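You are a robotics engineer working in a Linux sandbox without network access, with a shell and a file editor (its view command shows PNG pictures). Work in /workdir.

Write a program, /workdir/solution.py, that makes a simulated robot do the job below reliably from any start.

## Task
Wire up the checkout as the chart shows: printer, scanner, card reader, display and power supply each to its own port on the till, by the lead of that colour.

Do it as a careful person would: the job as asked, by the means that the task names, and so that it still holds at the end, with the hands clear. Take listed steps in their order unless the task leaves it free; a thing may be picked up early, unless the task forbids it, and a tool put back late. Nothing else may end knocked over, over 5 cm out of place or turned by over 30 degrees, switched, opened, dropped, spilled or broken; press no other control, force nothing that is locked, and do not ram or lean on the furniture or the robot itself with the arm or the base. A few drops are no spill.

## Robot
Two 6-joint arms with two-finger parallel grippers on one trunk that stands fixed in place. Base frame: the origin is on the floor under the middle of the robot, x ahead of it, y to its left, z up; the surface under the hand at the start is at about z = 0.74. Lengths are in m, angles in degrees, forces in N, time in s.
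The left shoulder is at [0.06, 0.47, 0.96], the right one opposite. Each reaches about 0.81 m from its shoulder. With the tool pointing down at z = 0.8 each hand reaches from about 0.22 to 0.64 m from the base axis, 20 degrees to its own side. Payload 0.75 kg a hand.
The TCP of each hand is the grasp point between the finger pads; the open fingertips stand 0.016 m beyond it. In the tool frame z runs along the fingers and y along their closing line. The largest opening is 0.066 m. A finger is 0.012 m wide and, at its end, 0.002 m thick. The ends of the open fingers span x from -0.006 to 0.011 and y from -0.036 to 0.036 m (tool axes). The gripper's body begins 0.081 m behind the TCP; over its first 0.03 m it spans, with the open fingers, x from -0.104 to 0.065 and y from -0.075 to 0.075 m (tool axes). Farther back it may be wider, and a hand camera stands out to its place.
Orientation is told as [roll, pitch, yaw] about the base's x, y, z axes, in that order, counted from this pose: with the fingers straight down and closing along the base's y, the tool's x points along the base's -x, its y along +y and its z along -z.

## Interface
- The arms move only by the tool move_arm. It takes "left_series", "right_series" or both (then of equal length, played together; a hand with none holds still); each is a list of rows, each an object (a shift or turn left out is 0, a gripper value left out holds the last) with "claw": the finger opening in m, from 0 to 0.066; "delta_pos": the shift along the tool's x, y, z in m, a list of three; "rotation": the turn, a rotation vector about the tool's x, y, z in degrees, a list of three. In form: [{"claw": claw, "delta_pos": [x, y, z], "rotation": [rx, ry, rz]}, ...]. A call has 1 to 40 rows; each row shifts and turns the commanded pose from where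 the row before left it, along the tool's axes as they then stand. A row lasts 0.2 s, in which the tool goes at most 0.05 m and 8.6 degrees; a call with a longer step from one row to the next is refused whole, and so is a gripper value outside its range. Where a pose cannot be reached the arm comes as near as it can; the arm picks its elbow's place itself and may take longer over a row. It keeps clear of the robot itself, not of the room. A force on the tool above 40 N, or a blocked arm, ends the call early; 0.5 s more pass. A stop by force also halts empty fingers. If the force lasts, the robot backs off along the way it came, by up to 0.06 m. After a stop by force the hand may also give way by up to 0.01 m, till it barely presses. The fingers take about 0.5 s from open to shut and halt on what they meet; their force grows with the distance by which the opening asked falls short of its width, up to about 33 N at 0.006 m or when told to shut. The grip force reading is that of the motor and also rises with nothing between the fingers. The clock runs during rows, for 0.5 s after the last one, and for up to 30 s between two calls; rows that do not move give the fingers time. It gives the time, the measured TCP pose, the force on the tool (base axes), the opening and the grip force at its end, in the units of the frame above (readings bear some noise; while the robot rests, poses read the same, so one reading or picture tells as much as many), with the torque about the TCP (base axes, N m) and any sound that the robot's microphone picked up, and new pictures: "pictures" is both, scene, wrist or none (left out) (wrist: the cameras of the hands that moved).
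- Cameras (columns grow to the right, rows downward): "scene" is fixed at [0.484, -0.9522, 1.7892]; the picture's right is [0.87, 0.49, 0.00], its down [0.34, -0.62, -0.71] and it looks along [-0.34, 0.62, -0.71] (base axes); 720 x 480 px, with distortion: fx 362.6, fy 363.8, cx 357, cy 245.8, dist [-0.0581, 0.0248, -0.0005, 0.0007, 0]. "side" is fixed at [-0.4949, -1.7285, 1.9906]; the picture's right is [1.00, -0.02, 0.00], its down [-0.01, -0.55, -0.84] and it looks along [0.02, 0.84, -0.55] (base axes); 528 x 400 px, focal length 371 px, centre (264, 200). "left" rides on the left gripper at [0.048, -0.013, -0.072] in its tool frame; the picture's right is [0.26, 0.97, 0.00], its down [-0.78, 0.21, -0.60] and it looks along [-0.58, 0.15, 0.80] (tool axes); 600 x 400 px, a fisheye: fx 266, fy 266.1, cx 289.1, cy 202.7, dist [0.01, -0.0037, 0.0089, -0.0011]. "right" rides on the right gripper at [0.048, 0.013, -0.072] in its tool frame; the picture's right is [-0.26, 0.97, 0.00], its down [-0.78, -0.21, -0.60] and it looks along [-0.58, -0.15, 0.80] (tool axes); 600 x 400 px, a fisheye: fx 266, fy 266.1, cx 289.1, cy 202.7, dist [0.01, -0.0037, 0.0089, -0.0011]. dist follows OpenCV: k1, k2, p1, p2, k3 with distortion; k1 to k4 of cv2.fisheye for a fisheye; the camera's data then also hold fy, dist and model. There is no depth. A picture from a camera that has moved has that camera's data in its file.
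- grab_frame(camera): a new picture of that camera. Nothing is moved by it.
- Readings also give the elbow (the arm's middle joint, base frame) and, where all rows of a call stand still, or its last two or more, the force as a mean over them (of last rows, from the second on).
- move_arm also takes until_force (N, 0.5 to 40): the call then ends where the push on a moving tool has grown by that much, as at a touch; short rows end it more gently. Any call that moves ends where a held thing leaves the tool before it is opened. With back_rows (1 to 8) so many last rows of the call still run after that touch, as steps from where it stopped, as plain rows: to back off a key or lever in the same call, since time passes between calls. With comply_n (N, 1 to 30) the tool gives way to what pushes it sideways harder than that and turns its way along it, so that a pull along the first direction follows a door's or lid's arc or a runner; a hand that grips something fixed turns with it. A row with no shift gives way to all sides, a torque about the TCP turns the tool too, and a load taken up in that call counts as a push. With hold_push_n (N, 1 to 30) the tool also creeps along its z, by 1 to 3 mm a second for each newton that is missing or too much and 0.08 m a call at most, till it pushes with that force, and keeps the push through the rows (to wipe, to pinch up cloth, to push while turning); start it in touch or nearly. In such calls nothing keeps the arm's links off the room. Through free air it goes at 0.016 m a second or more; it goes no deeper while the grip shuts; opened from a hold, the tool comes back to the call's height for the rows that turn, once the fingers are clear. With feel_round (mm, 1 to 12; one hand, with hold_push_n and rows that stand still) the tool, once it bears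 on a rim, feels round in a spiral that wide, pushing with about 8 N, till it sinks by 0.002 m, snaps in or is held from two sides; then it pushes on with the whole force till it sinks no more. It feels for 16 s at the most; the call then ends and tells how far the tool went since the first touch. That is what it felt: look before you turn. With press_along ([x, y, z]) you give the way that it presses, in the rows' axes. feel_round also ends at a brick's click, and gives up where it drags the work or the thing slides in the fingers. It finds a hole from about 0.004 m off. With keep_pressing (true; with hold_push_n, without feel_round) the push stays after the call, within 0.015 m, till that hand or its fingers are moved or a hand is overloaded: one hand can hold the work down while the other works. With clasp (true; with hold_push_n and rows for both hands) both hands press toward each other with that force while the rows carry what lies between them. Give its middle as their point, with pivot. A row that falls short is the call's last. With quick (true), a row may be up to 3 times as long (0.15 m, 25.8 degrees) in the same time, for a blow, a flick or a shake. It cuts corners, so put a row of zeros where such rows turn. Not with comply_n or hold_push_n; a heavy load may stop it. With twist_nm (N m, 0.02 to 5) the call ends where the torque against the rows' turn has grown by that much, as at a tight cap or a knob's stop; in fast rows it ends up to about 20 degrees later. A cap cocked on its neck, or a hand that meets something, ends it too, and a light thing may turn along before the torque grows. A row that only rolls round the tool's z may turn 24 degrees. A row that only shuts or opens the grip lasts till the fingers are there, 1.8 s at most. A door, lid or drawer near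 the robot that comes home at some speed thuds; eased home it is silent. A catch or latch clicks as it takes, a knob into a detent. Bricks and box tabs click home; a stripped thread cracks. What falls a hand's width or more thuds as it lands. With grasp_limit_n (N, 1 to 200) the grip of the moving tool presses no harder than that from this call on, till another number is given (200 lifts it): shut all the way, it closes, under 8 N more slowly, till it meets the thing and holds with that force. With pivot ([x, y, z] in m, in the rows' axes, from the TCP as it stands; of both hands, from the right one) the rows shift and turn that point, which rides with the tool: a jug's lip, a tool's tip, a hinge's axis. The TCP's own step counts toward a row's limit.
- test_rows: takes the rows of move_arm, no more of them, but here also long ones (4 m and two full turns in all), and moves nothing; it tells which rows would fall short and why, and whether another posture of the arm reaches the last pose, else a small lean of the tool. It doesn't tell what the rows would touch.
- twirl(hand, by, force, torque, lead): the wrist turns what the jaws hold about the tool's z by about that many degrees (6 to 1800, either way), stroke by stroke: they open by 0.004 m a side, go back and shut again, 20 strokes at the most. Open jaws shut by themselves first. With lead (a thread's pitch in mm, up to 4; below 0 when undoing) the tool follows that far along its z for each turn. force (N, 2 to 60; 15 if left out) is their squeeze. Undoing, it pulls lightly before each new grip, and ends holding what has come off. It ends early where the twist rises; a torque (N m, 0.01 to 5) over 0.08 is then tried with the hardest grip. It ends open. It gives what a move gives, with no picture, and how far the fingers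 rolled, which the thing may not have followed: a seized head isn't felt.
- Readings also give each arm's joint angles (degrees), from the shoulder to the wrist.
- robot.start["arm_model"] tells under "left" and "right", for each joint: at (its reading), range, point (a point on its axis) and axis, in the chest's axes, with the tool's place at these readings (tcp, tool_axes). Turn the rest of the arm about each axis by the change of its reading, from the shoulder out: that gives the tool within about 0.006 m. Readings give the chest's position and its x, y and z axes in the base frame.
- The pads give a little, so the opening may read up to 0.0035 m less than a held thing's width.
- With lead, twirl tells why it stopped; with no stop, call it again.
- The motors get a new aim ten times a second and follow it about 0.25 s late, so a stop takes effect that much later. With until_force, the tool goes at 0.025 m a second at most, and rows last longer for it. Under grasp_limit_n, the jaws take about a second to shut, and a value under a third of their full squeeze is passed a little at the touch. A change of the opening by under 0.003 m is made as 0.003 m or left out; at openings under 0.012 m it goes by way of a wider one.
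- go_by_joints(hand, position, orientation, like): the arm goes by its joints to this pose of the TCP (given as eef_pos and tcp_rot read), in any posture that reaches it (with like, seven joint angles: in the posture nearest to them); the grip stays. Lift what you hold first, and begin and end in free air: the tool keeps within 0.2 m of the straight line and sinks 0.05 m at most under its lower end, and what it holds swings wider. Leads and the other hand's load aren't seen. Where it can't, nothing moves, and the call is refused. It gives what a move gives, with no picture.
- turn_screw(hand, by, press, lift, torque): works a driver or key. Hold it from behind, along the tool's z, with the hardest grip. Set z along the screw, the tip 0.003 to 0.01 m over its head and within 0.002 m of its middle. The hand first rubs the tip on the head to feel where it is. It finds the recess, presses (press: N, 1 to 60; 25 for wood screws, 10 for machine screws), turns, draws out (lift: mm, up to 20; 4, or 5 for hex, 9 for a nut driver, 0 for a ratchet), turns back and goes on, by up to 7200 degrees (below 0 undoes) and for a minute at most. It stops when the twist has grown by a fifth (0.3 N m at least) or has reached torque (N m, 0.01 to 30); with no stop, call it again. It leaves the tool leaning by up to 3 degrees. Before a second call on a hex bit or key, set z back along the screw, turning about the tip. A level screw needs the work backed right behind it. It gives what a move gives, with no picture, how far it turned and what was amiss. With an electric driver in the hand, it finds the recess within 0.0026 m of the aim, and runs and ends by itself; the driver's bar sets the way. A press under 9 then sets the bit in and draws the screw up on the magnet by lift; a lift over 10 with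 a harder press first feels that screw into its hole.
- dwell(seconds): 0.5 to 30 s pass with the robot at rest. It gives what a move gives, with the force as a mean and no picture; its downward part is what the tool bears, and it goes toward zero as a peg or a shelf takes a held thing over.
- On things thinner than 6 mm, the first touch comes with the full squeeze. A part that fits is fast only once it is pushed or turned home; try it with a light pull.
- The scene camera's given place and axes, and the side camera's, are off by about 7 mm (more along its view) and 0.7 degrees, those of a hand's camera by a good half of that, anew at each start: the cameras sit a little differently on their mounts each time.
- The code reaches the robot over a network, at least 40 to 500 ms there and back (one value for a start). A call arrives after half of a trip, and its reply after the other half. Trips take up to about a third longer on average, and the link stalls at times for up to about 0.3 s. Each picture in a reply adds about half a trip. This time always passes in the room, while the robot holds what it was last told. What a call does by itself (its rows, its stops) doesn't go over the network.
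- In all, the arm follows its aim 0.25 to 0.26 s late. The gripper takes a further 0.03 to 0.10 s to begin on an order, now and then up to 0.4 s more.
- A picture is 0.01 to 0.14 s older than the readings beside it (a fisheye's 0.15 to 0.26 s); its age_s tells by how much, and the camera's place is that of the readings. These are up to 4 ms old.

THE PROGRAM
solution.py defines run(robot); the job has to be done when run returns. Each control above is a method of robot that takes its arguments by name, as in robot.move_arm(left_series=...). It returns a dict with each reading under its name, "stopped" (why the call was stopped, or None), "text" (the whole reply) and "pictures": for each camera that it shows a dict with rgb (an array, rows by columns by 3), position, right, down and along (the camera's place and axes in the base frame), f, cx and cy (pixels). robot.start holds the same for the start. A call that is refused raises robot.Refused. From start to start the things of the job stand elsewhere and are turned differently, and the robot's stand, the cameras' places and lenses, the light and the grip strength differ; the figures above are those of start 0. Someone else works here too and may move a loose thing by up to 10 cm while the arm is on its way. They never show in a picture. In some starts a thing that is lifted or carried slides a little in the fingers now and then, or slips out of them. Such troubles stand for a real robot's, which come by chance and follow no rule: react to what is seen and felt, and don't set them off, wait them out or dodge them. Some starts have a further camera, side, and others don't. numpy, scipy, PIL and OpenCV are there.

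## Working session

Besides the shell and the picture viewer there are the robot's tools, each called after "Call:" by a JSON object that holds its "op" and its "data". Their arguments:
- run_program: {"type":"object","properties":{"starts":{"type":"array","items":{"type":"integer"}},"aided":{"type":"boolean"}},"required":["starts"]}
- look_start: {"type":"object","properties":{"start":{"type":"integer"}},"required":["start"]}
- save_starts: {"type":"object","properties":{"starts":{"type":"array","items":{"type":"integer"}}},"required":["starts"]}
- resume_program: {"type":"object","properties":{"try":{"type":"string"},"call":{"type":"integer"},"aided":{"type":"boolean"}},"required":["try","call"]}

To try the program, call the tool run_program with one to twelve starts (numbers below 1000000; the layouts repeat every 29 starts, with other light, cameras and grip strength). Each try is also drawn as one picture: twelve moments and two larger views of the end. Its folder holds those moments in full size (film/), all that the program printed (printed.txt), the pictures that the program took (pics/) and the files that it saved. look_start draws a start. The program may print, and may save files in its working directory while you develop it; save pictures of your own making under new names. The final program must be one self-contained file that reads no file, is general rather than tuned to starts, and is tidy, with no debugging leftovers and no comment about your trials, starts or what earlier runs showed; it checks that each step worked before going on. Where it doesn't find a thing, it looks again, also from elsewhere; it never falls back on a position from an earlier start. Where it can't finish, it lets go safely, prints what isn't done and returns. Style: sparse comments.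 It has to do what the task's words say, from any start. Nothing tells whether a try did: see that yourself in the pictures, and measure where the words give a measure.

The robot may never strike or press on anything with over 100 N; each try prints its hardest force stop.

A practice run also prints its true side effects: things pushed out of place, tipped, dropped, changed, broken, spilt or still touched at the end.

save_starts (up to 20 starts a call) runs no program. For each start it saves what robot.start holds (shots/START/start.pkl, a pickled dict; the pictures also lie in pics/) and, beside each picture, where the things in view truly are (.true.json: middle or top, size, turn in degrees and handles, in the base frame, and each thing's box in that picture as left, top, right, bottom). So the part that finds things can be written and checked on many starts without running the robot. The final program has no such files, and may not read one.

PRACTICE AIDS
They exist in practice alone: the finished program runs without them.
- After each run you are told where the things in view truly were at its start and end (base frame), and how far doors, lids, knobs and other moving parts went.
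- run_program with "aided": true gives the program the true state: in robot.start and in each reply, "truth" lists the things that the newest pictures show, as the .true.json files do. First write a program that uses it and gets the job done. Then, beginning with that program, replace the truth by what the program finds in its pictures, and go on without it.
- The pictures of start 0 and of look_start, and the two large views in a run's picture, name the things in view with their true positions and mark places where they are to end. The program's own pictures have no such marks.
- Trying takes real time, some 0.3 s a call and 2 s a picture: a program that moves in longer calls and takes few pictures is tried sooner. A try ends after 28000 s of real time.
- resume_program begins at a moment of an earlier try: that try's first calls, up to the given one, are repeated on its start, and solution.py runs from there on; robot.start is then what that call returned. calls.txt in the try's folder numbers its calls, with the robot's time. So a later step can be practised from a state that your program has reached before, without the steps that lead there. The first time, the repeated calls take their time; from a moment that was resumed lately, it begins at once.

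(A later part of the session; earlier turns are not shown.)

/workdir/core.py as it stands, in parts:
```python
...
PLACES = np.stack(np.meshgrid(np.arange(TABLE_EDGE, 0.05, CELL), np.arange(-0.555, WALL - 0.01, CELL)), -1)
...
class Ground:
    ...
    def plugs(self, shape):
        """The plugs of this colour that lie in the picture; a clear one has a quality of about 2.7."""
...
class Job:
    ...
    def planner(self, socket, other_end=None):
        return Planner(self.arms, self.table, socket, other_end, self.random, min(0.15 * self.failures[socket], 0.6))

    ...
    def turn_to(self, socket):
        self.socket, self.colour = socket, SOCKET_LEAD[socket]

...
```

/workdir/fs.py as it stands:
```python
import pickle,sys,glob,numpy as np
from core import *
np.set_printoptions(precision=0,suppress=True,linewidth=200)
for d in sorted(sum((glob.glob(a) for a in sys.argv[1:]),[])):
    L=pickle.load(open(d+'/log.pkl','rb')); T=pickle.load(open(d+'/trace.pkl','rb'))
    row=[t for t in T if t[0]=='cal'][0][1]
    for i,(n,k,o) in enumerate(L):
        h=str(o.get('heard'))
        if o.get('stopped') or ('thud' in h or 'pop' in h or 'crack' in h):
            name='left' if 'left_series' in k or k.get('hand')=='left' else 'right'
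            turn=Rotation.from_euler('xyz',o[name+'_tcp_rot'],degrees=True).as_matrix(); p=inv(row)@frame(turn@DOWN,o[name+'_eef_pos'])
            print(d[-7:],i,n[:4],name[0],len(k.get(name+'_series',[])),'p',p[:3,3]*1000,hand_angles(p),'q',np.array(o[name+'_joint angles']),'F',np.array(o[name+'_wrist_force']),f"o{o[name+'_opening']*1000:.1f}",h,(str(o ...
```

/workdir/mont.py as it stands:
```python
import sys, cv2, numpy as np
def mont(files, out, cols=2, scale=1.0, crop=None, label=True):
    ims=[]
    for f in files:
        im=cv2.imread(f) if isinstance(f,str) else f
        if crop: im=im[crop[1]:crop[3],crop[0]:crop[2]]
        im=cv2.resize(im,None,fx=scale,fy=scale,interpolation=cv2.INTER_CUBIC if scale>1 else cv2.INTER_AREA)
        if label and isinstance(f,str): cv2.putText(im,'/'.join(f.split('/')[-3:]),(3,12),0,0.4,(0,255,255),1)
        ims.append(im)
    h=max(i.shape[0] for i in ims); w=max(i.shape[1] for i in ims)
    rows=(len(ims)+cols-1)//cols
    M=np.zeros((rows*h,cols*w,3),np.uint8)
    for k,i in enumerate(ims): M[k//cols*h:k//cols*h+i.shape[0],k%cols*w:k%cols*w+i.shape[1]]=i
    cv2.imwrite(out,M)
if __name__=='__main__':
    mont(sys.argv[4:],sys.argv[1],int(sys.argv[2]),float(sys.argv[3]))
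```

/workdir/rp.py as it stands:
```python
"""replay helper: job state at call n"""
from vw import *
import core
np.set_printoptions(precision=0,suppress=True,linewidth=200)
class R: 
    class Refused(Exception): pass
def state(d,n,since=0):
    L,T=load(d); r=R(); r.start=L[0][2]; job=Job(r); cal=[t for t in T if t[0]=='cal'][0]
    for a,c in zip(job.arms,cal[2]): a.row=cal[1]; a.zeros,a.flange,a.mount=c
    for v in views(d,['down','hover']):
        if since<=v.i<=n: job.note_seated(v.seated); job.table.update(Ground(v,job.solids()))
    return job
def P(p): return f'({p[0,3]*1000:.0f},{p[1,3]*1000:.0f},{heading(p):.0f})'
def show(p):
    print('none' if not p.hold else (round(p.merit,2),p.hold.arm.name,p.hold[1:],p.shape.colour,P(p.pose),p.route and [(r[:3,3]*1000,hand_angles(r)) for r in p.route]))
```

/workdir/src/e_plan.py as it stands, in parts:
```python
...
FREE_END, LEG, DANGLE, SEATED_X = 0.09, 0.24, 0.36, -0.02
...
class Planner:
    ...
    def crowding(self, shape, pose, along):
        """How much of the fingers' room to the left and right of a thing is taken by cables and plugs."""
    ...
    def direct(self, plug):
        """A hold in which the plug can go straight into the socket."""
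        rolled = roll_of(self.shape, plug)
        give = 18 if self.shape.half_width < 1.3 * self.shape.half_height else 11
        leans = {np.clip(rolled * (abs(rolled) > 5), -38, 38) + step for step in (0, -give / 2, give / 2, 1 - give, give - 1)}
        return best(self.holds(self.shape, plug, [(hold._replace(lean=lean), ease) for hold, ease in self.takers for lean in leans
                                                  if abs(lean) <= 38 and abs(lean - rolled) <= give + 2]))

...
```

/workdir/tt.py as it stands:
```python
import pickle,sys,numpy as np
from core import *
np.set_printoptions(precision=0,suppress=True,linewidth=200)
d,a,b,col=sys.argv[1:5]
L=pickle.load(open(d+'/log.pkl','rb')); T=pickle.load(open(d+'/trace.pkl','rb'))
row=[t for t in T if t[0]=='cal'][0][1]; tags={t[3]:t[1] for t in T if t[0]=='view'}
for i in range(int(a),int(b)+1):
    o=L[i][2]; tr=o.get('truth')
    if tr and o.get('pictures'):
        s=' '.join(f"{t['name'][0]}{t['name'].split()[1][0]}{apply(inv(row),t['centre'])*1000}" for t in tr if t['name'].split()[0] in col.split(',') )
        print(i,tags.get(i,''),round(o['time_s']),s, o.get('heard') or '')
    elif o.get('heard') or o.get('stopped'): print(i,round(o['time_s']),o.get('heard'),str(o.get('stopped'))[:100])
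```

Call:
{"op": "run_program", "data": {"starts": [108,80,81,83,84,114,86,104,117,106,107,145], "aided": true}}

```text
start 108: the program ran to its end; ended at 959 s after 673 calls; force stops 0; side effects: none; picture: runs/021_start108/film.png
truly, at the start (base frame, m): grey lead middle [0.338, -0.185, 0.746]; grey plug middle [0.293, -0.312, 0.745], turned 169.0 degrees; grey plug middle [0.332, -0.32, 0.745], turned 169.0 degrees; red lead middle [0.393, 0.316, 0.742]; red plug middle [0.404, 0.452, 0.745], turned -13.0 degrees; red plug middle [0.443, 0.443, 0.745], turned -13.0 degrees; blue lead middle [0.353, -0.205, 0.743]; blue plug middle [0.311, -0.074, 0.746], turned 10.0 degrees; blue plug middle [0.35, -0.067, 0.746], turned 10.0 degrees; yellow lead middle [0.33, 0.328, 0.742]; yellow plug middle [0.304, 0.194, 0.745], turned 178.0 degrees; yellow plug middle [0.344, 0.192, 0.745], turned 178.0 degrees; black lead middle [0.432, -0.027, 0.743]; black plug middle [0.424, 0.109, 0.746], turned -5.0 degrees; black plug middle [0.464, 0.106, 0.746], turned -5.0 degrees
truly, at the end (base frame, m): grey lead middle [0.385, 0.256, 0.771]; grey plug middle [0.479, 0.384, 0.78], turned -88.0 degrees; grey plug middle [0.479, 0.13, 0.781], turned -90.0 degrees; red lead middle [0.444, 0.118, 0.758]; red plug middle [0.479, 0.085, 0.78], turned -90.0 degrees; red plug middle [0.479, 0.235, 0.78], turned -89.0 degrees; blue lead middle [0.354, -0.061, 0.759]; blue plug middle [0.481, 0.04, 0.78], turned -89.0 degrees; blue plug middle [0.481, -0.145, 0.78], turned -90.0 degrees; yellow lead middle [0.38, -0.129, 0.775]; yellow plug middle [0.479, -0.005, 0.78], turned -89.0 degrees; yellow plug middle [0.479, -0.25, 0.781], turned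 -91.0 degrees; black lead middle [0.386, -0.206, 0.774]; black plug middle [0.479, -0.345, 0.78], turned -91.0 degrees; black plug middle [0.479, -0.05, 0.78], turned -89.0 degrees

start 80: the program ran to its end; ended at 1082 s after 762 calls; force stops 1, the hardest at 40 N; side effects: none; picture: runs/021_start80/film.png
truly, at the start (base frame, m): grey lead middle [0.378, -0.148, 0.742]; grey plug middle [0.392, -0.283, 0.745], turned -166.0 degrees; grey plug middle [0.431, -0.274, 0.745], turned -166.0 degrees; red lead middle [0.438, 0.191, 0.745]; red plug middle [0.425, 0.328, 0.745], turned -7.0 degrees; red plug middle [0.465, 0.323, 0.745], turned -7.0 degrees; blue lead middle [0.449, -0.15, 0.743]; blue plug middle [0.417, -0.015, 0.746], turned 5.0 degrees; blue plug middle [0.457, -0.012, 0.746], turned 5.0 degrees; yellow lead middle [0.358, 0.225, 0.742]; yellow plug middle [0.295, 0.103, 0.745], turned 161.0 degrees; yellow plug middle [0.333, 0.09, 0.745], turned 161.0 degrees; black lead middle [0.452, 0.015, 0.744]; black plug middle [0.394, 0.133, 0.746], turned 27.0 degrees; black plug middle [0.43, 0.151, 0.746], turned 27.0 degrees
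truly, at the end (base frame, m): grey lead middle [0.387, 0.258, 0.764]; grey plug middle [0.48, 0.385, 0.78], turned -90.0 degrees; grey plug middle [0.479, 0.13, 0.781], turned -91.0 degrees; red lead middle [0.442, 0.118, 0.757]; red plug middle [0.479, 0.235, 0.78], turned -89.0 degrees; red plug middle [0.479, 0.085, 0.78], turned -90.0 degrees; blue lead middle [0.403, -0.049, 0.774]; blue plug middle [0.481, 0.04, 0.78], turned 91.0 degrees; blue plug middle [0.481, -0.144, 0.78], turned -92.0 degrees; yellow lead middle [0.38, -0.126, 0.765]; yellow plug middle [0.479, -0.005, 0.78], turned -90.0 degrees; yellow plug middle [0.479, -0.25, 0.781], turned -90.0 degrees; black lead middle [0.381, -0.177, 0.758]; black plug middle [0.479, -0.345, 0.78], turned -92.0 degrees; black plug middle [0.479, -0.05, 0.779], turned -92.0 degrees

start 81: the program ran to its end; ended at 1431 s after 816 calls; force stops 0; side effects: none; picture: runs/021_start81/film.png
truly, at the start (base frame, m): grey lead middle [0.421, -0.278, 0.742]; grey plug middle [0.437, -0.413, 0.745], turned -165.0 degrees; grey plug middle [0.476, -0.403, 0.745], turned -165.0 degrees; red lead middle [0.428, 0.183, 0.742]; red plug middle [0.407, 0.298, 0.745], turned 26.0 degrees; red plug middle [0.443, 0.315, 0.745], turned 26.0 degrees; blue lead middle [0.308, -0.227, 0.743]; blue plug middle [0.328, -0.09, 0.746], turned -16.0 degrees; blue plug middle [0.366, -0.101, 0.746], turned -16.0 degrees; yellow lead middle [0.293, 0.29, 0.742]; yellow plug middle [0.265, 0.156, 0.745], turned 177.0 degrees; yellow plug middle [0.305, 0.154, 0.745], turned 177.0 degrees; black lead middle [0.435, -0.056, 0.742]; black plug middle [0.407, 0.077, 0.746], turned 3.0 degrees; black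 plug middle [0.447, 0.08, 0.746], turned 3.0 degrees
truly, at the end (base frame, m): grey lead middle [0.384, 0.226, 0.779]; grey plug middle [0.479, 0.129, 0.781], turned -88.0 degrees; grey plug middle [0.478, 0.383, 0.78], turned -85.0 degrees; red lead middle [0.414, 0.124, 0.774]; red plug middle [0.479, 0.234, 0.78], turned -86.0 degrees; red plug middle [0.479, 0.085, 0.78], turned -90.0 degrees; blue lead middle [0.353, -0.054, 0.757]; blue plug middle [0.481, 0.039, 0.78], turned -88.0 degrees; blue plug middle [0.481, -0.145, 0.78], turned -90.0 degrees; yellow lead middle [0.414, -0.164, 0.765]; yellow plug middle [0.479, -0.006, 0.78], turned -88.0 degrees; yellow plug middle [0.479, -0.25, 0.779], turned -90.0 degrees; black lead middle [0.447, -0.207, 0.758]; black plug middle [0.48, -0.345, 0.78], turned -90.0 degrees; black plug middle [0.479, -0.051, 0.78], turned -89.0 degrees

start 83: the program ran to its end; ended at 991 s after 638 calls; force stops 0; side effects: none; picture: runs/021_start83/film.png
truly, at the start (base frame, m): grey lead middle [0.386, -0.129, 0.742]; grey plug middle [0.395, -0.265, 0.745], turned -168.0 degrees; grey plug middle [0.434, -0.257, 0.745], turned -168.0 degrees; red lead middle [0.455, 0.297, 0.742]; red plug middle [0.428, 0.431, 0.745], turned 3.0 degrees; red plug middle [0.468, 0.433, 0.745], turned 3.0 degrees; blue lead middle [0.335, -0.163, 0.743]; blue plug middle [0.299, -0.029, 0.746], turned 7.0 degrees; blue plug middle [0.339, -0.024, 0.746], turned 7.0 degrees; yellow lead middle [0.325, 0.281, 0.742]; yellow plug middle [0.32, 0.144, 0.745], turned -173.0 degrees; yellow plug middle [0.36, 0.149, 0.745], turned -173.0 degrees; black lead middle [0.455, -0.036, 0.742]; black plug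 middle [0.412, 0.09, 0.746], turned 17.0 degrees; black plug middle [0.45, 0.101, 0.746], turned 17.0 degrees
truly, at the end (base frame, m): grey lead middle [0.385, 0.257, 0.765]; grey plug middle [0.479, 0.385, 0.78], turned -89.0 degrees; grey plug middle [0.479, 0.13, 0.781], turned -91.0 degrees; red lead middle [0.428, 0.108, 0.76]; red plug middle [0.479, 0.085, 0.78], turned -90.0 degrees; red plug middle [0.479, 0.235, 0.78], turned -89.0 degrees; blue lead middle [0.354, -0.053, 0.757]; blue plug middle [0.481, 0.04, 0.78], turned -89.0 degrees; blue plug middle [0.481, -0.145, 0.78], turned -91.0 degrees; yellow lead middle [0.386, -0.129, 0.767]; yellow plug middle [0.479, -0.006, 0.78], turned -89.0 degrees; yellow plug middle [0.479, -0.25, 0.781], turned -90.0 degrees; black lead middle [0.438, -0.217, 0.763]; black plug middle [0.479, -0.345, 0.78], turned -90.0 degrees; black plug middle [0.479, -0.05, 0.78], turned -89.0 degrees

start 84: the program ran to its end; ended at 1585 s after 984 calls; force stops 0; side effects: none; picture: runs/021_start84/film.png
truly, at the start (base frame, m): grey lead middle [0.379, -0.229, 0.743]; grey plug middle [0.359, -0.353, 0.745], turned -166.0 degrees; grey plug middle [0.4, -0.372, 0.745], turned -179.0 degrees; red lead middle [0.311, 0.2, 0.744]; red plug middle [0.389, 0.313, 0.745], turned -50.0 degrees; red plug middle [0.421, 0.28, 0.745], turned -36.0 degrees; blue lead middle [0.345, -0.224, 0.743]; blue plug middle [0.29, -0.095, 0.746], turned 16.0 degrees; blue plug middle [0.325, -0.089, 0.746], turned 14.0 degrees; yellow lead middle [0.34, 0.204, 0.743]; yellow plug middle [0.307, 0.073, 0.746], turned -175.0 degrees; yellow plug middle [0.358, 0.067, 0.745], turned 172.0 degrees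; black lead middle [0.458, -0.008, 0.743]; black plug middle [0.428, 0.125, 0.746], turned 4.0 degrees; black plug middle [0.468, 0.128, 0.746], turned 4.0 degrees; wiring chart middle [0.764, -0.02, 0.873], turned -86.0 degrees
truly, at the end (base frame, m): grey lead middle [0.386, 0.257, 0.765]; grey plug middle [0.479, 0.384, 0.78], turned -89.0 degrees; grey plug middle [0.479, 0.13, 0.78], turned -90.0 degrees; red lead middle [0.368, 0.149, 0.761]; red plug middle [0.479, 0.085, 0.78], turned -90.0 degrees; red plug middle [0.479, 0.235, 0.78], turned -89.0 degrees; blue lead middle [0.398, -0.106, 0.767]; blue plug middle [0.481, 0.039, 0.78], turned 92.0 degrees; blue plug middle [0.481, -0.145, 0.78], turned 89.0 degrees; yellow lead middle [0.356, 0.04, 0.768]; yellow plug middle [0.479, -0.006, 0.78], turned -89.0 degrees; yellow plug middle [0.429, 0.029, 0.756], turned -59.0 degrees; black lead middle [0.381, -0.137, 0.75]; black plug middle [0.355, -0.013, 0.746], turned -21.0 degrees; black plug middle [0.48, -0.05, 0.78], turned -89.0 degrees
Not done: the yellow lead is not plugged into the display.
Not done: the black lead is not plugged into the power supply.

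start 114: the program ran to its end; ended at 1156 s after 662 calls; force stops 0; side effects: none; picture: runs/021_start114/film.png
truly, at the start (base frame, m): grey lead middle [0.371, -0.224, 0.742]; grey plug middle [0.303, -0.346, 0.745], turned 177.0 degrees; grey plug middle [0.343, -0.348, 0.745], turned 177.0 degrees; red lead middle [0.403, 0.211, 0.742]; red plug middle [0.38, 0.335, 0.745], turned -10.0 degrees; red plug middle [0.419, 0.328, 0.745], turned -10.0 degrees; blue lead middle [0.302, -0.282, 0.743]; blue plug middle [0.323, -0.159, 0.746], turned 5.0 degrees; blue plug middle [0.363, -0.156, 0.746], turned 5.0 degrees; yellow lead middle [0.302, 0.184, 0.742]; yellow plug middle [0.284, 0.049, 0.745], turned -179.0 degrees; yellow plug middle [0.324, 0.05, 0.745], turned -179.0 degrees; black lead middle [0.453, -0.016, 0.742]; black plug middle [0.393, 0.104, 0.746], turned 25.0 degrees; black plug middle [0.43, 0.12, 0.746], turned 25.0 degrees
truly, at the end (base frame, m): grey lead middle [0.384, 0.257, 0.758]; grey plug middle [0.479, 0.384, 0.78], turned -89.0 degrees; grey plug middle [0.479, 0.13, 0.78], turned -90.0 degrees; red lead middle [0.387, 0.131, 0.761]; red plug middle [0.48, 0.085, 0.78], turned -90.0 degrees; red plug middle [0.48, 0.235, 0.78], turned -90.0 degrees; blue lead middle [0.445, -0.02, 0.766]; blue plug middle [0.481, 0.04, 0.78], turned -90.0 degrees; blue plug middle [0.481, -0.145, 0.78], turned -91.0 degrees; yellow lead middle [0.385, -0.127, 0.762]; yellow plug middle [0.479, -0.005, 0.78], turned -90.0 degrees; yellow plug middle [0.479, -0.25, 0.781], turned -90.0 degrees; black lead middle [0.392, -0.18, 0.764]; black plug middle [0.48, -0.345, 0.78], turned -90.0 degrees; black plug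 middle [0.479, -0.05, 0.779], turned -90.0 degrees

start 86: the program ran to its end; ended at 1240 s after 790 calls; force stops 0; side effects: none; picture: runs/021_start86/film.png
truly, at the start (base frame, m): grey lead middle [0.346, -0.127, 0.743]; grey plug middle [0.328, -0.262, 0.745], turned -173.0 degrees; grey plug middle [0.369, -0.262, 0.745], turned 178.0 degrees; red lead middle [0.364, 0.323, 0.743]; red plug middle [0.406, 0.453, 0.745], turned -23.0 degrees; red plug middle [0.442, 0.434, 0.745], turned -26.0 degrees; blue lead middle [0.372, -0.103, 0.743]; blue plug middle [0.29, 0.015, 0.746], turned 19.0 degrees; blue plug middle [0.371, 0.038, 0.746], turned 17.0 degrees; yellow lead middle [0.348, 0.329, 0.744]; yellow plug middle [0.306, 0.208, 0.746], turned 175.0 degrees; yellow plug middle [0.34, 0.186, 0.746], turned 168.0 degrees; black lead middle [0.421, 0.058, 0.743]; black plug middle [0.384, 0.19, 0.746], turned 7.0 degrees; black plug middle [0.424, 0.195, 0.746], turned 7.0 degrees
truly, at the end (base frame, m): grey lead middle [0.386, 0.305, 0.764]; grey plug middle [0.479, 0.434, 0.78], turned -87.0 degrees; grey plug middle [0.479, 0.18, 0.78], turned -90.0 degrees; red lead middle [0.407, 0.139, 0.771]; red plug middle [0.479, 0.135, 0.78], turned -90.0 degrees; red plug middle [0.479, 0.284, 0.78], turned -88.0 degrees; blue lead middle [0.353, -0.006, 0.756]; blue plug middle [0.481, 0.089, 0.78], turned -88.0 degrees; blue plug middle [0.481, -0.095, 0.78], turned -91.0 degrees; yellow lead middle [0.399, -0.038, 0.768]; yellow plug middle [0.479, 0.045, 0.78], turned -90.0 degrees; yellow plug middle [0.479, -0.2, 0.78], turned -91.0 degrees; black lead middle [0.446, -0.163, 0.759]; black plug middle [0.48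, -0.295, 0.78], turned -90.0 degrees; black plug middle [0.479, -0.001, 0.78], turned -89.0 degrees

start 104: the program ran to its end; ended at 1522 s after 1054 calls; force stops 0; side effects: none; picture: runs/021_start104/film.png
truly, at the start (base frame, m): grey lead middle [0.442, -0.138, 0.743]; grey plug middle [0.449, -0.275, 0.745], turned -169.0 degrees; grey plug middle [0.488, -0.267, 0.745], turned -168.0 degrees; red lead middle [0.503, 0.428, 0.742]; red plug middle [0.441, 0.541, 0.745], turned 34.0 degrees; red plug middle [0.474, 0.564, 0.745], turned 34.0 degrees; blue lead middle [0.396, -0.056, 0.743]; blue plug middle [0.354, 0.076, 0.746], turned 10.0 degrees; blue plug middle [0.393, 0.083, 0.746], turned 9.0 degrees; yellow lead middle [0.429, 0.368, 0.742]; yellow plug middle [0.369, 0.246, 0.745], turned 162.0 degrees; yellow plug middle [0.407, 0.234, 0.745], turned 162.0 degrees; black lead middle [0.504, 0.107, 0.742]; black plug middle [0.463, 0.235, 0.746], turned 14.0 degrees; black plug middle [0.501, 0.245, 0.746], turned 14.0 degrees
truly, at the end (base frame, m): grey lead middle [0.411, 0.353, 0.76]; grey plug middle [0.529, 0.23, 0.781], turned -89.0 degrees; grey plug middle [0.528, 0.483, 0.779], turned -85.0 degrees; red lead middle [0.43, 0.234, 0.761]; red plug middle [0.529, 0.185, 0.781], turned -90.0 degrees; red plug middle [0.529, 0.334, 0.78], turned -86.0 degrees; blue lead middle [0.424, 0.03, 0.758]; blue plug middle [0.53, -0.045, 0.78], turned 90.0 degrees; blue plug middle [0.531, 0.14, 0.78], turned -90.0 degrees; yellow lead middle [0.423, -0.039, 0.777]; yellow plug middle [0.529, 0.095, 0.78], turned -90.0 degrees; yellow plug middle [0.529, -0.15, 0.78], turned -91.0 degrees; black lead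 middle [0.443, -0.076, 0.754]; black plug middle [0.528, -0.245, 0.78], turned -91.0 degrees; black plug middle [0.53, 0.05, 0.779], turned -91.0 degrees

start 117: the program ran to its end; ended at 1042 s after 715 calls; force stops 0; side effects: none; picture: runs/021_start117/film.png
truly, at the start (base frame, m): grey lead middle [0.351, -0.172, 0.744]; grey plug middle [0.314, -0.301, 0.745], turned 178.0 degrees; grey plug middle [0.359, -0.31, 0.745], turned 174.0 degrees; red lead middle [0.336, 0.279, 0.743]; red plug middle [0.388, 0.405, 0.745], turned -26.0 degrees; red plug middle [0.422, 0.385, 0.745], turned -28.0 degrees; blue lead middle [0.392, -0.192, 0.743]; blue plug middle [0.287, -0.098, 0.746], turned 32.0 degrees; blue plug middle [0.324, -0.075, 0.747], turned 41.0 degrees; yellow lead middle [0.354, 0.203, 0.743]; yellow plug middle [0.304, 0.08, 0.745], turned 162.0 degrees; yellow plug middle [0.338, 0.065, 0.745], turned 166.0 degrees; black lead middle [0.453, -0.035, 0.742]; black plug middle [0.398, 0.087, 0.746], turned 21.0 degrees; black plug middle [0.435, 0.102, 0.746], turned 21.0 degrees
truly, at the end (base frame, m): grey lead middle [0.422, 0.22, 0.761]; grey plug middle [0.48, 0.385, 0.78], turned -89.0 degrees; grey plug middle [0.48, 0.13, 0.78], turned -90.0 degrees; red lead middle [0.399, 0.095, 0.772]; red plug middle [0.479, 0.085, 0.78], turned -90.0 degrees; red plug middle [0.48, 0.235, 0.78], turned -89.0 degrees; blue lead middle [0.355, -0.049, 0.753]; blue plug middle [0.481, 0.04, 0.78], turned -89.0 degrees; blue plug middle [0.481, -0.145, 0.78], turned -92.0 degrees; yellow lead middle [0.408, -0.093, 0.769]; yellow plug middle [0.479, -0.005, 0.78], turned -89.0 degrees; yellow plug middle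 [0.478, -0.249, 0.78], turned -95.0 degrees; black lead middle [0.445, -0.218, 0.758]; black plug middle [0.478, -0.345, 0.78], turned -90.0 degrees; black plug middle [0.48, -0.051, 0.78], turned -89.0 degrees

start 106: the program ran to its end; ended at 1125 s after 794 calls; force stops 0; side effects: none; picture: runs/021_start106/film.png
truly, at the start (base frame, m): grey lead middle [0.387, -0.216, 0.743]; grey plug middle [0.366, -0.354, 0.745], turned -168.0 degrees; grey plug middle [0.405, -0.346, 0.745], turned -168.0 degrees; red lead middle [0.408, 0.245, 0.742]; red plug middle [0.419, 0.383, 0.745], turned -18.0 degrees; red plug middle [0.457, 0.37, 0.745], turned -18.0 degrees; blue lead middle [0.283, -0.26, 0.743]; blue plug middle [0.325, -0.128, 0.746], turned -26.0 degrees; blue plug middle [0.361, -0.145, 0.746], turned -26.0 degrees; yellow lead middle [0.296, 0.268, 0.742]; yellow plug middle [0.316, 0.133, 0.745], turned -163.0 degrees; yellow plug middle [0.354, 0.145, 0.745], turned -163.0 degrees; black lead middle [0.416, -0.022, 0.743]; black plug middle [0.418, 0.115, 0.746], turned -9.0 degrees; black plug middle [0.458, 0.108, 0.746], turned -9.0 degrees
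truly, at the end (base frame, m): grey lead middle [0.384, 0.255, 0.76]; grey plug middle [0.48, 0.385, 0.78], turned -89.0 degrees; grey plug middle [0.479, 0.13, 0.78], turned -90.0 degrees; red lead middle [0.405, 0.11, 0.762]; red plug middle [0.478, 0.085, 0.78], turned -90.0 degrees; red plug middle [0.479, 0.234, 0.78], turned -89.0 degrees; blue lead middle [0.354, -0.055, 0.756]; blue plug middle [0.481, 0.04, 0.78], turned -90.0 degrees; blue plug middle [0.481, -0.145, 0.78], turned -91.0 degrees; yellow lead middle [0.394, -0.131, 0.765]; yellow plug middle [0.479, -0.25, 0.78], turned -90.0 degrees; yellow plug middle [0.479, -0.006, 0.78], turned -89.0 degrees; black lead middle [0.442, -0.214, 0.758]; black plug middle [0.479, -0.345, 0.78], turned -90.0 degrees; black plug middle [0.479, -0.05, 0.779], turned -89.0 degrees

start 107: the program ran to its end; ended at 1057 s after 768 calls; force stops 1, the hardest at 40 N; side effects: none; picture: runs/021_start107/film.png
truly, at the start (base frame, m): grey lead middle [0.261, -0.196, 0.742]; grey plug middle [0.304, -0.326, 0.745], turned -153.0 degrees; grey plug middle [0.339, -0.308, 0.745], turned -153.0 degrees; red lead middle [0.451, 0.305, 0.742]; red plug middle [0.391, 0.423, 0.745], turned 26.0 degrees; red plug middle [0.426, 0.441, 0.745], turned 26.0 degrees; blue lead middle [0.34, -0.178, 0.743]; blue plug middle [0.315, -0.042, 0.746], turned 2.0 degrees; blue plug middle [0.355, -0.041, 0.746], turned 2.0 degrees; yellow lead middle [0.26, 0.259, 0.742]; yellow plug middle [0.253, 0.123, 0.745], turned -175.0 degrees; yellow plug middle [0.293, 0.126, 0.745], turned -175.0 degrees; black lead middle [0.45, -0.064, 0.742]; black plug middle [0.387, 0.054, 0.746], turned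 26.0 degrees; black plug middle [0.423, 0.071, 0.746], turned 26.0 degrees
truly, at the end (base frame, m): grey lead middle [0.385, 0.255, 0.772]; grey plug middle [0.479, 0.385, 0.78], turned -89.0 degrees; grey plug middle [0.479, 0.13, 0.781], turned -90.0 degrees; red lead middle [0.438, 0.111, 0.758]; red plug middle [0.479, 0.085, 0.78], turned -89.0 degrees; red plug middle [0.479, 0.235, 0.78], turned -89.0 degrees; blue lead middle [0.354, -0.053, 0.757]; blue plug middle [0.481, 0.04, 0.78], turned -89.0 degrees; blue plug middle [0.481, -0.145, 0.78], turned -91.0 degrees; yellow lead middle [0.413, -0.162, 0.763]; yellow plug middle [0.479, -0.006, 0.78], turned -88.0 degrees; yellow plug middle [0.477, -0.25, 0.778], turned -89.0 degrees; black lead middle [0.456, -0.204, 0.77]; black plug middle [0.48, -0.345, 0.78], turned -91.0 degrees; black plug middle [0.479, -0.051, 0.78], turned -88.0 degrees

start 145: the program ran to its end; ended at 1207 s after 706 calls; force stops 0; side effects: none; picture: runs/021_start145/film.png
truly, at the start (base frame, m): grey lead middle [0.41, -0.145, 0.742]; grey plug middle [0.412, -0.242, 0.745], turned -151.0 degrees; grey plug middle [0.447, -0.222, 0.745], turned -151.0 degrees; red lead middle [0.45, 0.267, 0.742]; red plug middle [0.387, 0.386, 0.745], turned 25.0 degrees; red plug middle [0.424, 0.402, 0.745], turned 25.0 degrees; blue lead middle [0.303, -0.246, 0.743]; blue plug middle [0.3, -0.107, 0.746], turned -7.0 degrees; blue plug middle [0.34, -0.112, 0.746], turned -7.0 degrees; yellow lead middle [0.331, 0.292, 0.742]; yellow plug middle [0.304, 0.159, 0.745], turned 177.0 degrees; yellow plug middle [0.344, 0.157, 0.745], turned 177.0 degrees; black lead middle [0.407, -0.036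, 0.743]; black plug middle [0.384, 0.045, 0.746], turned 28.0 degrees; black plug middle [0.419, 0.064, 0.746], turned 28.0 degrees
truly, at the end (base frame, m): grey lead middle [0.429, 0.22, 0.764]; grey plug middle [0.479, 0.385, 0.78], turned -89.0 degrees; grey plug middle [0.479, 0.13, 0.78], turned -90.0 degrees; red lead middle [0.407, 0.124, 0.756]; red plug middle [0.479, 0.234, 0.779], turned -86.0 degrees; red plug middle [0.479, 0.085, 0.78], turned -91.0 degrees; blue lead middle [0.353, -0.055, 0.759]; blue plug middle [0.48, 0.039, 0.78], turned -88.0 degrees; blue plug middle [0.481, -0.145, 0.78], turned -91.0 degrees; yellow lead middle [0.388, -0.141, 0.779]; yellow plug middle [0.478, -0.006, 0.78], turned -88.0 degrees; yellow plug middle [0.479, -0.25, 0.781], turned -90.0 degrees; black lead middle [0.443, -0.193, 0.766]; black plug middle [0.479, -0.051, 0.78], turned -87.0 degrees; black plug middle [0.48, -0.345, 0.78], turned -90.0 degrees
```

```bash
cd /workdir && python tr.py - runs/021_start* | cut -c1-1100; python fs.py 'runs/021*' | cut -c1-200
```

```text
===== runs/021_start104 [538.  139.1 736.3] [6] | #54 haul0 o-2.2 | #111 6 OK | #153 rel9 | #177 rel9 | #198 9 OK | #249 rel7S r87 o-3.1 | #276 7 ('back',) OK | #339 rel4S moved | #365 rel4S moved | #389 4 moved | #414 haul4 o-2.2 | #457 tug4 CAUGHT | #486 rel4S r-89 o-3.1 | #509 5 OK | #555 rel8 ('back',) | #574 8 OK | #629 1 x x OK | #738 3 OK | #789 0 OK | #837 2 x OK | #940 rel4S r-85 o-3.1 | #962 4 OK 
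===== runs/021_start106 [487.1  41.1 736.9] [6] | #58 haul0 o-2.2 | #100 6  REL | #124 6 r11 OK | #173 9 OK | #221 7 ('back',) OK | #266 rel4S  DIR x x OK | #397 5 x x OK | #517 8 OK | #572 1 OK | #621 3 OK | #670 0 OK | #712 2 OK 
===== runs/021_start107 [489.2  36.8 737.6] [6] | #58 tug0 | #85 haul0 o-2.1 | #126 6 r10 OK | #168 9 OK | #217 7 ('back',) OK | #258 4 x x OK | #379 5 ('back',) x x OK | #493 8 OK | #545 1 OK | #593 3 OK | #642 0 OK | #684 2 OK 
===== runs/021_start108 [492.4  41.  737.6] [6] | #58 haul0 o-1.9 | #97 6 OK | #152 9 OK | #201 7 ('back',) OK | #242 4 OK | #283 5 OK | #335 rel8 | #354 8 OK | #406 rel1 | #428 1 OK | #473 3 high | #487 3 OK | #541 0 OK | #582 2 OK 
===== runs/021_start114 [494.3  39.4 737.9] [6] | #63 tug0 o-2.2 | #87 haul0 o-2.0 | #126 rel6 | #143 6 OK | #187 9 OK | #235 7 OK | #277 rel4 | #300 4 ('back',) OK | #347 5 ('back',) OK | #392 8 ('back',) OK | #442 1 OK | #484 3 OK | #529 0 OK | #575 2 OK 
===== runs/021_start117 [494.4  38.9 737.5] [6] | #58 haul0 o-2.1 | #97 rel6 | #117 6 OK | #159 9 OK | #206 7 ('back',) OK | #248 4 OK | #299 rel5 high | #313 rel5 ('back',) | #339 5 OK | #394 rel8  DIR slipped | #419 rel8  DIR OK | #479 1 OK | #535 3 OK | #577 0 OK | #619 2 OK 
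===== runs/021_start145 [497.6  36.1 737.9] [6] | #58 haul0 o-2.2 | #100 6 r11 REL | #123 6 OK | #163 9 OK | #213 7 ('back',) OK | #256 4 OK | #306 5 ('back',) OK | #357 8 OK | #407 1 OK | #459 3 OK | #509 0 OK | #554 2 x x OK 
===== runs/021_start80 [490.   40.3 736.7] [6] | #58 haul0 o-2.4 | #99 rel6 | #115 6 OK | #169 9 r12 REL | #193 9 OK | #245 7 OK | #292 rel4S r90 high | #308 rel4S r89 o-3.0 ('back',) | #336 rel4S r89 o-3.0 CAUGHT | #363 rel4S r89 o-3.0 ('back',) | #387 4 OK | #433 5 ('back',) OK | #486 8 OK | #535 1 force | #546 1 OK | #588 3 OK | #634 0 OK | #680 2 OK 
===== runs/021_start81 [492.7  32.1 737.4] [6] | #58 tug0 o-2.2 | #86 haul0 | #125 6 OK | #168 9 OK | #222 7 OK | #263 4 OK | #310 5 OK | #361 8 OK | #416 1 x OK | #502 3 OK | #548 0 x x o-17.1 grip | #649 0 OK | #689 2 moved | #695 2 CAUGHT | #721 2 OK 
===== runs/021_start83 [486.7  42.5 737.2] [6] | #58 haul0 | #97 rel6 | #115 6 OK | #164 9 OK | #213 7 ('back',) OK | #255 4 OK | #298 5 OK | #348 8 OK | #398 rel1 | #419 1 OK | #470 3 OK | #515 0 OK | #557 2 OK 
===== runs/021_start84 [492.2  38.2 738. ] [6] | #58 haul0 o-2.0 | #97 rel6 | #116 6 OK | #158 rel9 | #178 rel9 | #197 rel9 high | #210 rel9 high | #223 rel9 | #242 rel9 | #262 haul7 o-2.6 | #300 rel7S r86 o-3.1 | #324 rel7S r85 o-3.1 | #347 7 r81 REL o-3.1 | #372 7 OK | #423 4 ('back',) OK | #473 5 OK | #529 rel8 high | #548 rel8 high | #570 rel8 high | #595 tug8 o-2.6 | #621 tug8 CAUGHT | #667 8 moved | #675 1 OK | #715 3 OK | #759 0 OK | #806 2 OK | #887 tug9 o-2.6 
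===== runs/021_start86 [494.7  88.6 737.5] [6] | #56 haul0 slipped | #85 haul0 | #125 6 OK | #173 9 x x x HALF OK | #324 7 ('back',) OK | #368 4 ('back',) OK | #427 5 OK | #483 rel8 | #505 8 ('back',) OK | #559 1 OK | #600 3 ('back',) OK | #660 0 OK | #707 2 OK 
tart107 300 move l 2 p [-13.   2.  55.] [-7. -1.  1.] q [48. 61.  0. 41. -6. 74. 48.] F [ 0. -2.  3.] o14.1 None row 2 ( the force on the tool passed its limit at 40 N (th
tart117 411 move r 5 p [-188.  -83.   76.] [ -25. -173.   -9.] q [  51.   46.    0.   69.   24.   78. -146.] F [-1. -1. -0.] o0.0 None row 4 ( the held thing left the tool; the commanded pose i
start80 539 move l 3 p [-29. 279.  59.] [-15.  84.  -1.] q [ 27.  33.   0.  97. -17.  56. 122.] F [-3.  0.  0.] o26.8 None row 3 ( the force on the tool passed its limit at 40 N (th
start86 68 move l 31 p [-166.   33.  357.] [   1. -145.   -0.] q [ 53.  18.   0.  60.  -0. 103. -92.] F [-1.  1. -0.] o0.0 None row 4 ( the held thing left the tool; the commanded pose i
```

```bash
cd /workdir && python tr.py vg runs/021_start84:90:990 | cut -c1-240; python tt.py runs/021_start84 150 265 black,blue | grep -v down | cut -c1-200; python vw.py runs/021_start84 155 680 close 6 0.5
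```

```text
===== runs/021_start84 [492.2  38.2 738. ] [6] 
#97 rel6 l-25,-6,T -0.3 (-28,103,94)->[-100.   -27.3]-90 >l-25,-5,T -0.3 (-27,101,94) g[-5.  -5.   0.2] 
#116 6 r-25,0 1.0 (-110,-0,113) >r-25,0 1.0 (-110,2,113) g[ 1.  -0.2 -0.5] OK 
#158 rel9 r-12,1 -1.2 (-63,-14,78)->[-100.   -29.1]90 >r-12,-0 -1.2 (-63,-12,78) g[1.1 0.2 3.4]C g[1.  0.4 0. ]C 
#178 rel9 r-12,1 -0.6 (-114,-19,61)->[-119.5  -89.2]60 >r-12,-0 -0.6 (-114,-19,61) g[ 3.1 -0.6  1.9]C g[ 0.9 -0.8  0.2]C 
#197 rel9 r-12,1 -1.1 (-118,-59,65)->[-119.5 -149.2]60 >r-12,-1 -1.1 (-118,-58,65) g[-2.4 -2.4 -5.9]C high 
#210 rel9 r-12,1 -1.1 (-118,-58,65)->[-119.5 -149.2]60 >r-12,1 -1.1 (-117,-58,66) g[-3.8 -2.3 -5.9]C high 
#223 rel9 r-12,1 -1.1 (-118,-57,66)->[-119.5 -149.2]60 >r-12,1 -1.1 (-118,-57,66) g[-0.6 -0.   1.1]C g[0.5 0.1 0.2]C 
#242 rel9 r-12,0 -1.1 (-107,-68,68)->[-119.5  -29.2]60 >r-12,-2 -1.1 (-107,-67,68) g[-1.1 -0.   1.1]C g[0.2 1.  0.1]C 
#262 haul7 r0,0 1.3 (-136,-317,125)->[-215. -100.]-58 g[-0.   1.3  0.3]C g[-0.1  0.6 -2.7]C o-2.6 
#300 rel7 r-25,-1 -1.4 (-162,-330,-79r89)->[ -65.5 -175.8]30 >r-25,3 -1.4 (-163,-332,-80r86) g[-1.4 -0.8  0.5]C g[-1.7 -1.1 -0.2]C o-3.1 
#324 rel7 r-25,-1 -0.4 (-133,-317,-69r89)->[-85.5 -55.8]30 >r-25,2 -0.4 (-134,-319,-69r85) g[-1.8 -0.3  0.1] o-3.1 
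#347 7 r-25,0 1.0 (-68,-192,-30) >r-25,-2 -0.4 (-68,-193,-29r81) REL g[ 0.  -1.1  0.4] o-3.1 
#372 7 r-25,0 1.0 (-90,38,56) >r-25,0 0.9 (-89,38,56) g[ 1.7 -0.4  1.2] OK 
#423 4 l-15,-17 0.1 (-88,-43,59) >l-15,-16 0.3 (-88,-44,58) g[0.4 0.5 1.7]C g[-0.   1.2 -0.8]C ('back',) OK 
#473 5 l-25,0 0.7 (-187,18,-85) >l-25,0 0.7 (-185,17,-85) g[ 0.3 -0.5  0. ] OK 
#529 rel8 l-25,8,a-8 -0.2 (-72,-34,-85)->[-109.2  -84.7]-30 >l-25,3,a-8 -0.2 (-71,-33,-86) g[-11.9   5.  -10.1] high 
#548 rel8 l-25,-0 -0.4 (-61,-32,-78)->[-102.3  -88.7]-30 >l-25,15 -0.5 (-59,-37,-79) g[-6.7  0.8 -4.4] high 
#570 rel8 r12,7 -0.6 (-53,-37,-76)->[-116.4 -216.3]-60 >r-12,1,T -0.5 (-53,-39,-77) g[-3.1 -1.  -5.3]C high 
#595 tug8 l0,0 1.5 (-68,28,-69)->[-157.9  -26.4]60 g[ 0.7 -0.4 -2.8] o-2.6 
#621 tug8 l0,0 1.4 (-118,-32,55)->[-157.9  -26.4]60 g[-0.9  0.8  0.7]C g[-0.3 -0.2 -2.2]C CAUGHT 
#667 8 r-25,0 0.9 (-108,-9,95) moved 
#675 1 l-25,0 1.0 (-62,253,55) >l-25,0 0.9 (-62,255,55) g[-0.4  0.4 -1.1] OK 
#715 3 l-25,0 1.0 (-100,273,42) >l-25,0 1.0 (-100,276,42) g[-1.2  2.1 -1.2] OK 
#759 0 l-10,0 0.2 (-9,481,64) >l-10,-4 0.1 (-13,481,64) g[ 1.   0.4 -1.4] OK 
#806 2 l-10,0 0.6 (-65,456,21) >l-10,0 0.5 (-65,457,21) g[ 0.1 -1.  -0.7] OK 
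#887 tug9 r0,0 1.0 (-158,-99,74)->[-100.  -214.2]-90 g[-1.5  0.6 -5.6] o-2.6 
151 282 snap None
160 hover 302 bl[-144. -213.   17.] bp[-220. -102.    9.] bp[-187.  -82.    9.] bl[ -85. -163.   11.] bp[-63. -27.   8.] bp[-12. -88.  42.] 
162 close 306 bl[-144. -213.   17.] bp[-220. -102.    9.] bp[-187.  -82.    9.] bl[ -85. -163.   11.] bp[-63. -27.   8.] bp[-12. -88.  42.] 
179 hover 333 bl[-159. -220.   17.] bp[-220. -102.    9.] bp[-187.  -84.    9.] bl[-126. -160.   11.] bp[-119.  -32.    8.] bp[-12. -88.  42.] 
181 close 336 bl[-159. -220.   17.] bp[-220. -102.    9.] bp[-187.  -84.    9.] bl[-126. -160.   11.] bp[-119.  -32.    8.] bp[-12. -88.  42.] 
198 hover 363 bl[-164. -223.   17.] bp[-221. -102.    9.] bp[-188.  -87.    9.] bl[-106. -185.   12.] bp[-121.  -72.    8.] bp[-12. -88.  42.] 
200 close 366 bl[-164. -223.   17.] bp[-221. -102.    9.] bp[-188.  -87.    9.] bl[-106. -185.   12.] bp[-121.  -72.    8.] bp[-12. -88.  42.] 
211 hover 386 bl[-164. -223.   17.] bp[-221. -102.    9.] bp[-188.  -87.    9.] bl[-106. -185.   12.] bp[-121.  -72.    8.] bp[-12. -88.  42.] 
213 close 389 bl[-164. -223.   17.] bp[-221. -102.    9.] bp[-188.  -87.    9.] bl[-106. -185.   12.] bp[-121.  -72.    8.] bp[-12. -88.  42.] 
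224 hover 408 bl[-164. -223.   17.] bp[-221. -102.    9.] bp[-188.  -87.    9.] bl[-106. -184.   12.] bp[-121.  -71.    8.] bp[-12. -88.  42.] 
226 close 411 bl[-164. -223.   17.] bp[-221. -102.    9.] bp[-188.  -87.    9.] bl[-106. -184.   12.] bp[-121.  -71.    8.] bp[-12. -88.  42.] 
243 hover 438 bl[-164. -223.   17.] bp[-221. -102.    9.] bp[-188.  -87.    9.] bl[ -90. -190.   12.] bp[-110.  -81.    8.] bp[-12. -88.  42.] 
245 close 441 bl[-164. -223.   17.] bp[-221. -102.    9.] bp[-188.  -87.    9.] bl[ -90. -190.   12.] bp[-110.  -81.    8.] bp[-12. -88.  42.] 
263 hover 475 bl[-164. -223.   17.] bp[-221. -102.    9.] bp[-188.  -88.    9.] bl[-120. -177.   12.] bp[-138.  -56.    8.] bp[-12. -88.  42.] 
265 hover 478 bl[-164. -223.   17.] bp[-221. -102.    9.] bp[-188.  -88.    9.] bl[-120. -177.   12.] bp[-138.  -56.    8.] bp[-12. -88.  42.] 
```

View /workdir/v/a.png

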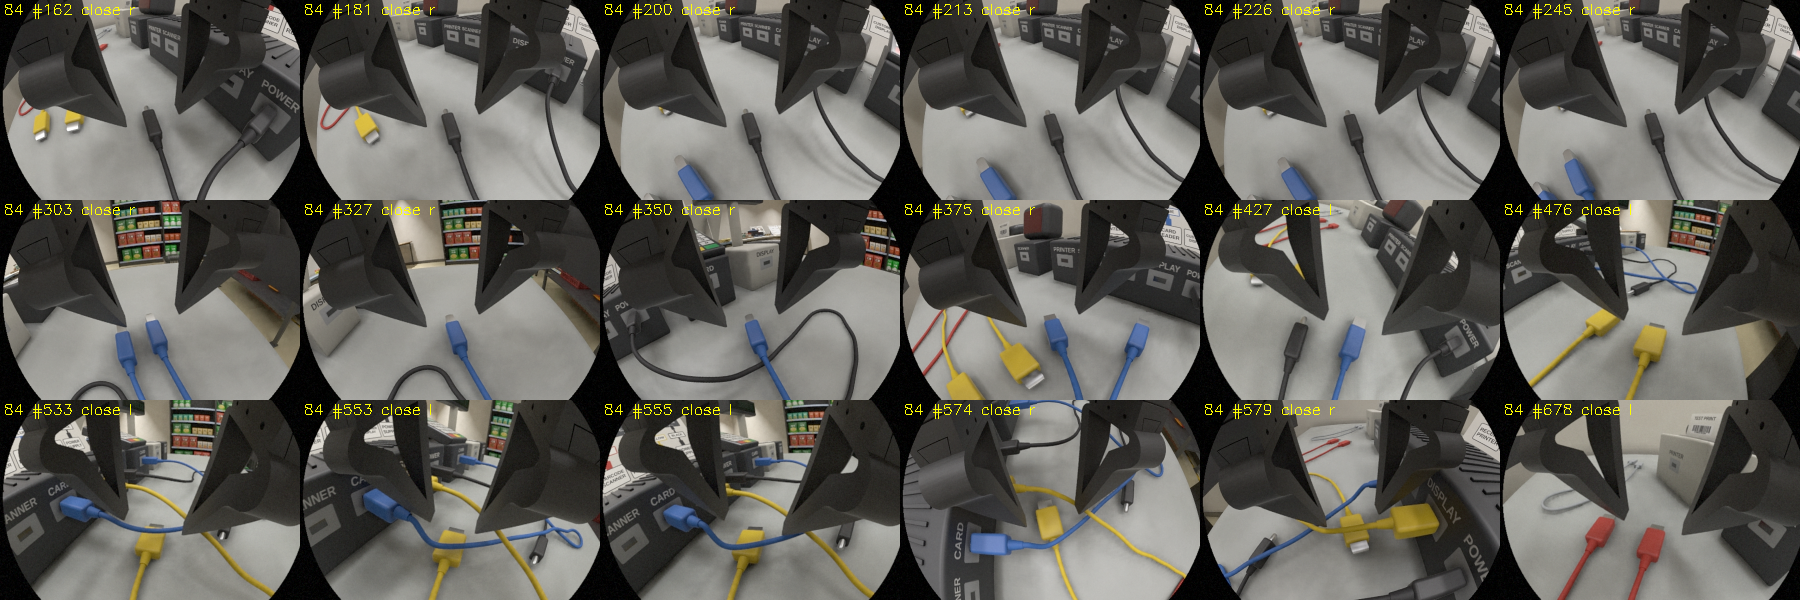

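```bash
cd /workdir && cat > q3.py <<'E'
from rp import *
np.set_printoptions(precision=2)
d='runs/021_start84'; ims=[]
for n,a in ((160,150),(198,190)):
    job=state(d,n,a); job.turn_to(9)
    print({c:[(round(p.quality,1),P(p.pose)) for p in ps] for c,ps in job.table.plugs.items()})
    plug=job.table.plugs['black'][0].pose; pl=job.planner(9,np.array([SEATED_X,-.09]))
    print(pl.crowding(pl.shape,plug,0)); show(pl.direct(plug)); print([(h[1:],round(e,2)) for h,e in pl.takers])
    rows=(PLACES[:,0,1]>-.2)&(PLACES[:,0,1]<.1)
    for c in ('grey','black'): ims.append(cv2.resize((np.dstack([job.table.leads[c]]*3)[rows]*255).astype(np.uint8).transpose(1,0,2)[::-1,::-1],None,fx=2,fy=2))
mont(ims,'v/a.png',4)
E
python q3.py
```

```text
{'grey': [], 'red': [], 'blue': [], 'yellow': [(np.float64(3.1), '(-140,11,-98)'), (np.float64(2.7), '(-189,21,-85)')], 'black': [(np.float64(2.8), '(-63,-12,78)')]}
[0.   0.02]
(np.float64(0.64), 'right', (-10, np.float64(0.0), 0, 0.0), 'black', '(-63,-12,78)', None)
[((-15, 0, 0, 0.0), np.float64(0.46)), ((-15, 0, 0, -0.005), np.float64(0.43)), ((-15, 0, 0, 0.005), np.float64(0.5)), ((-10, 0, 0, 0.0), np.float64(0.96)), ((-10, 0, 0, -0.005), np.float64(0.92)), ((-10, 0, 0, 0.005), np.float64(0.59))]
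{'grey': [], 'red': [], 'blue': [(np.float64(3.0), '(-191,-73,94)'), (np.float64(2.1), '(-178,-193,105)')], 'yellow': [(np.float64(2.8), '(-187,21,-85)'), (np.float64(2.7), '(-138,15,-99)')], 'black': [(np.float64(2.9), '(-117,-58,65)')]}
[1. 1.]
(np.float64(-2.22), 'right', (-10, np.float64(0.0), 0, 0.0), 'black', '(-117,-58,65)', None)
[((-15, 0, 0, 0.0), np.float64(0.46)), ((-15, 0, 0, -0.005), np.float64(0.43)), ((-15, 0, 0, 0.005), np.float64(0.5)), ((-10, 0, 0, 0.0), np.float64(0.96)), ((-10, 0, 0, -0.005), np.float64(0.92)), ((-10, 0, 0, 0.005), np.float64(0.59))]
```

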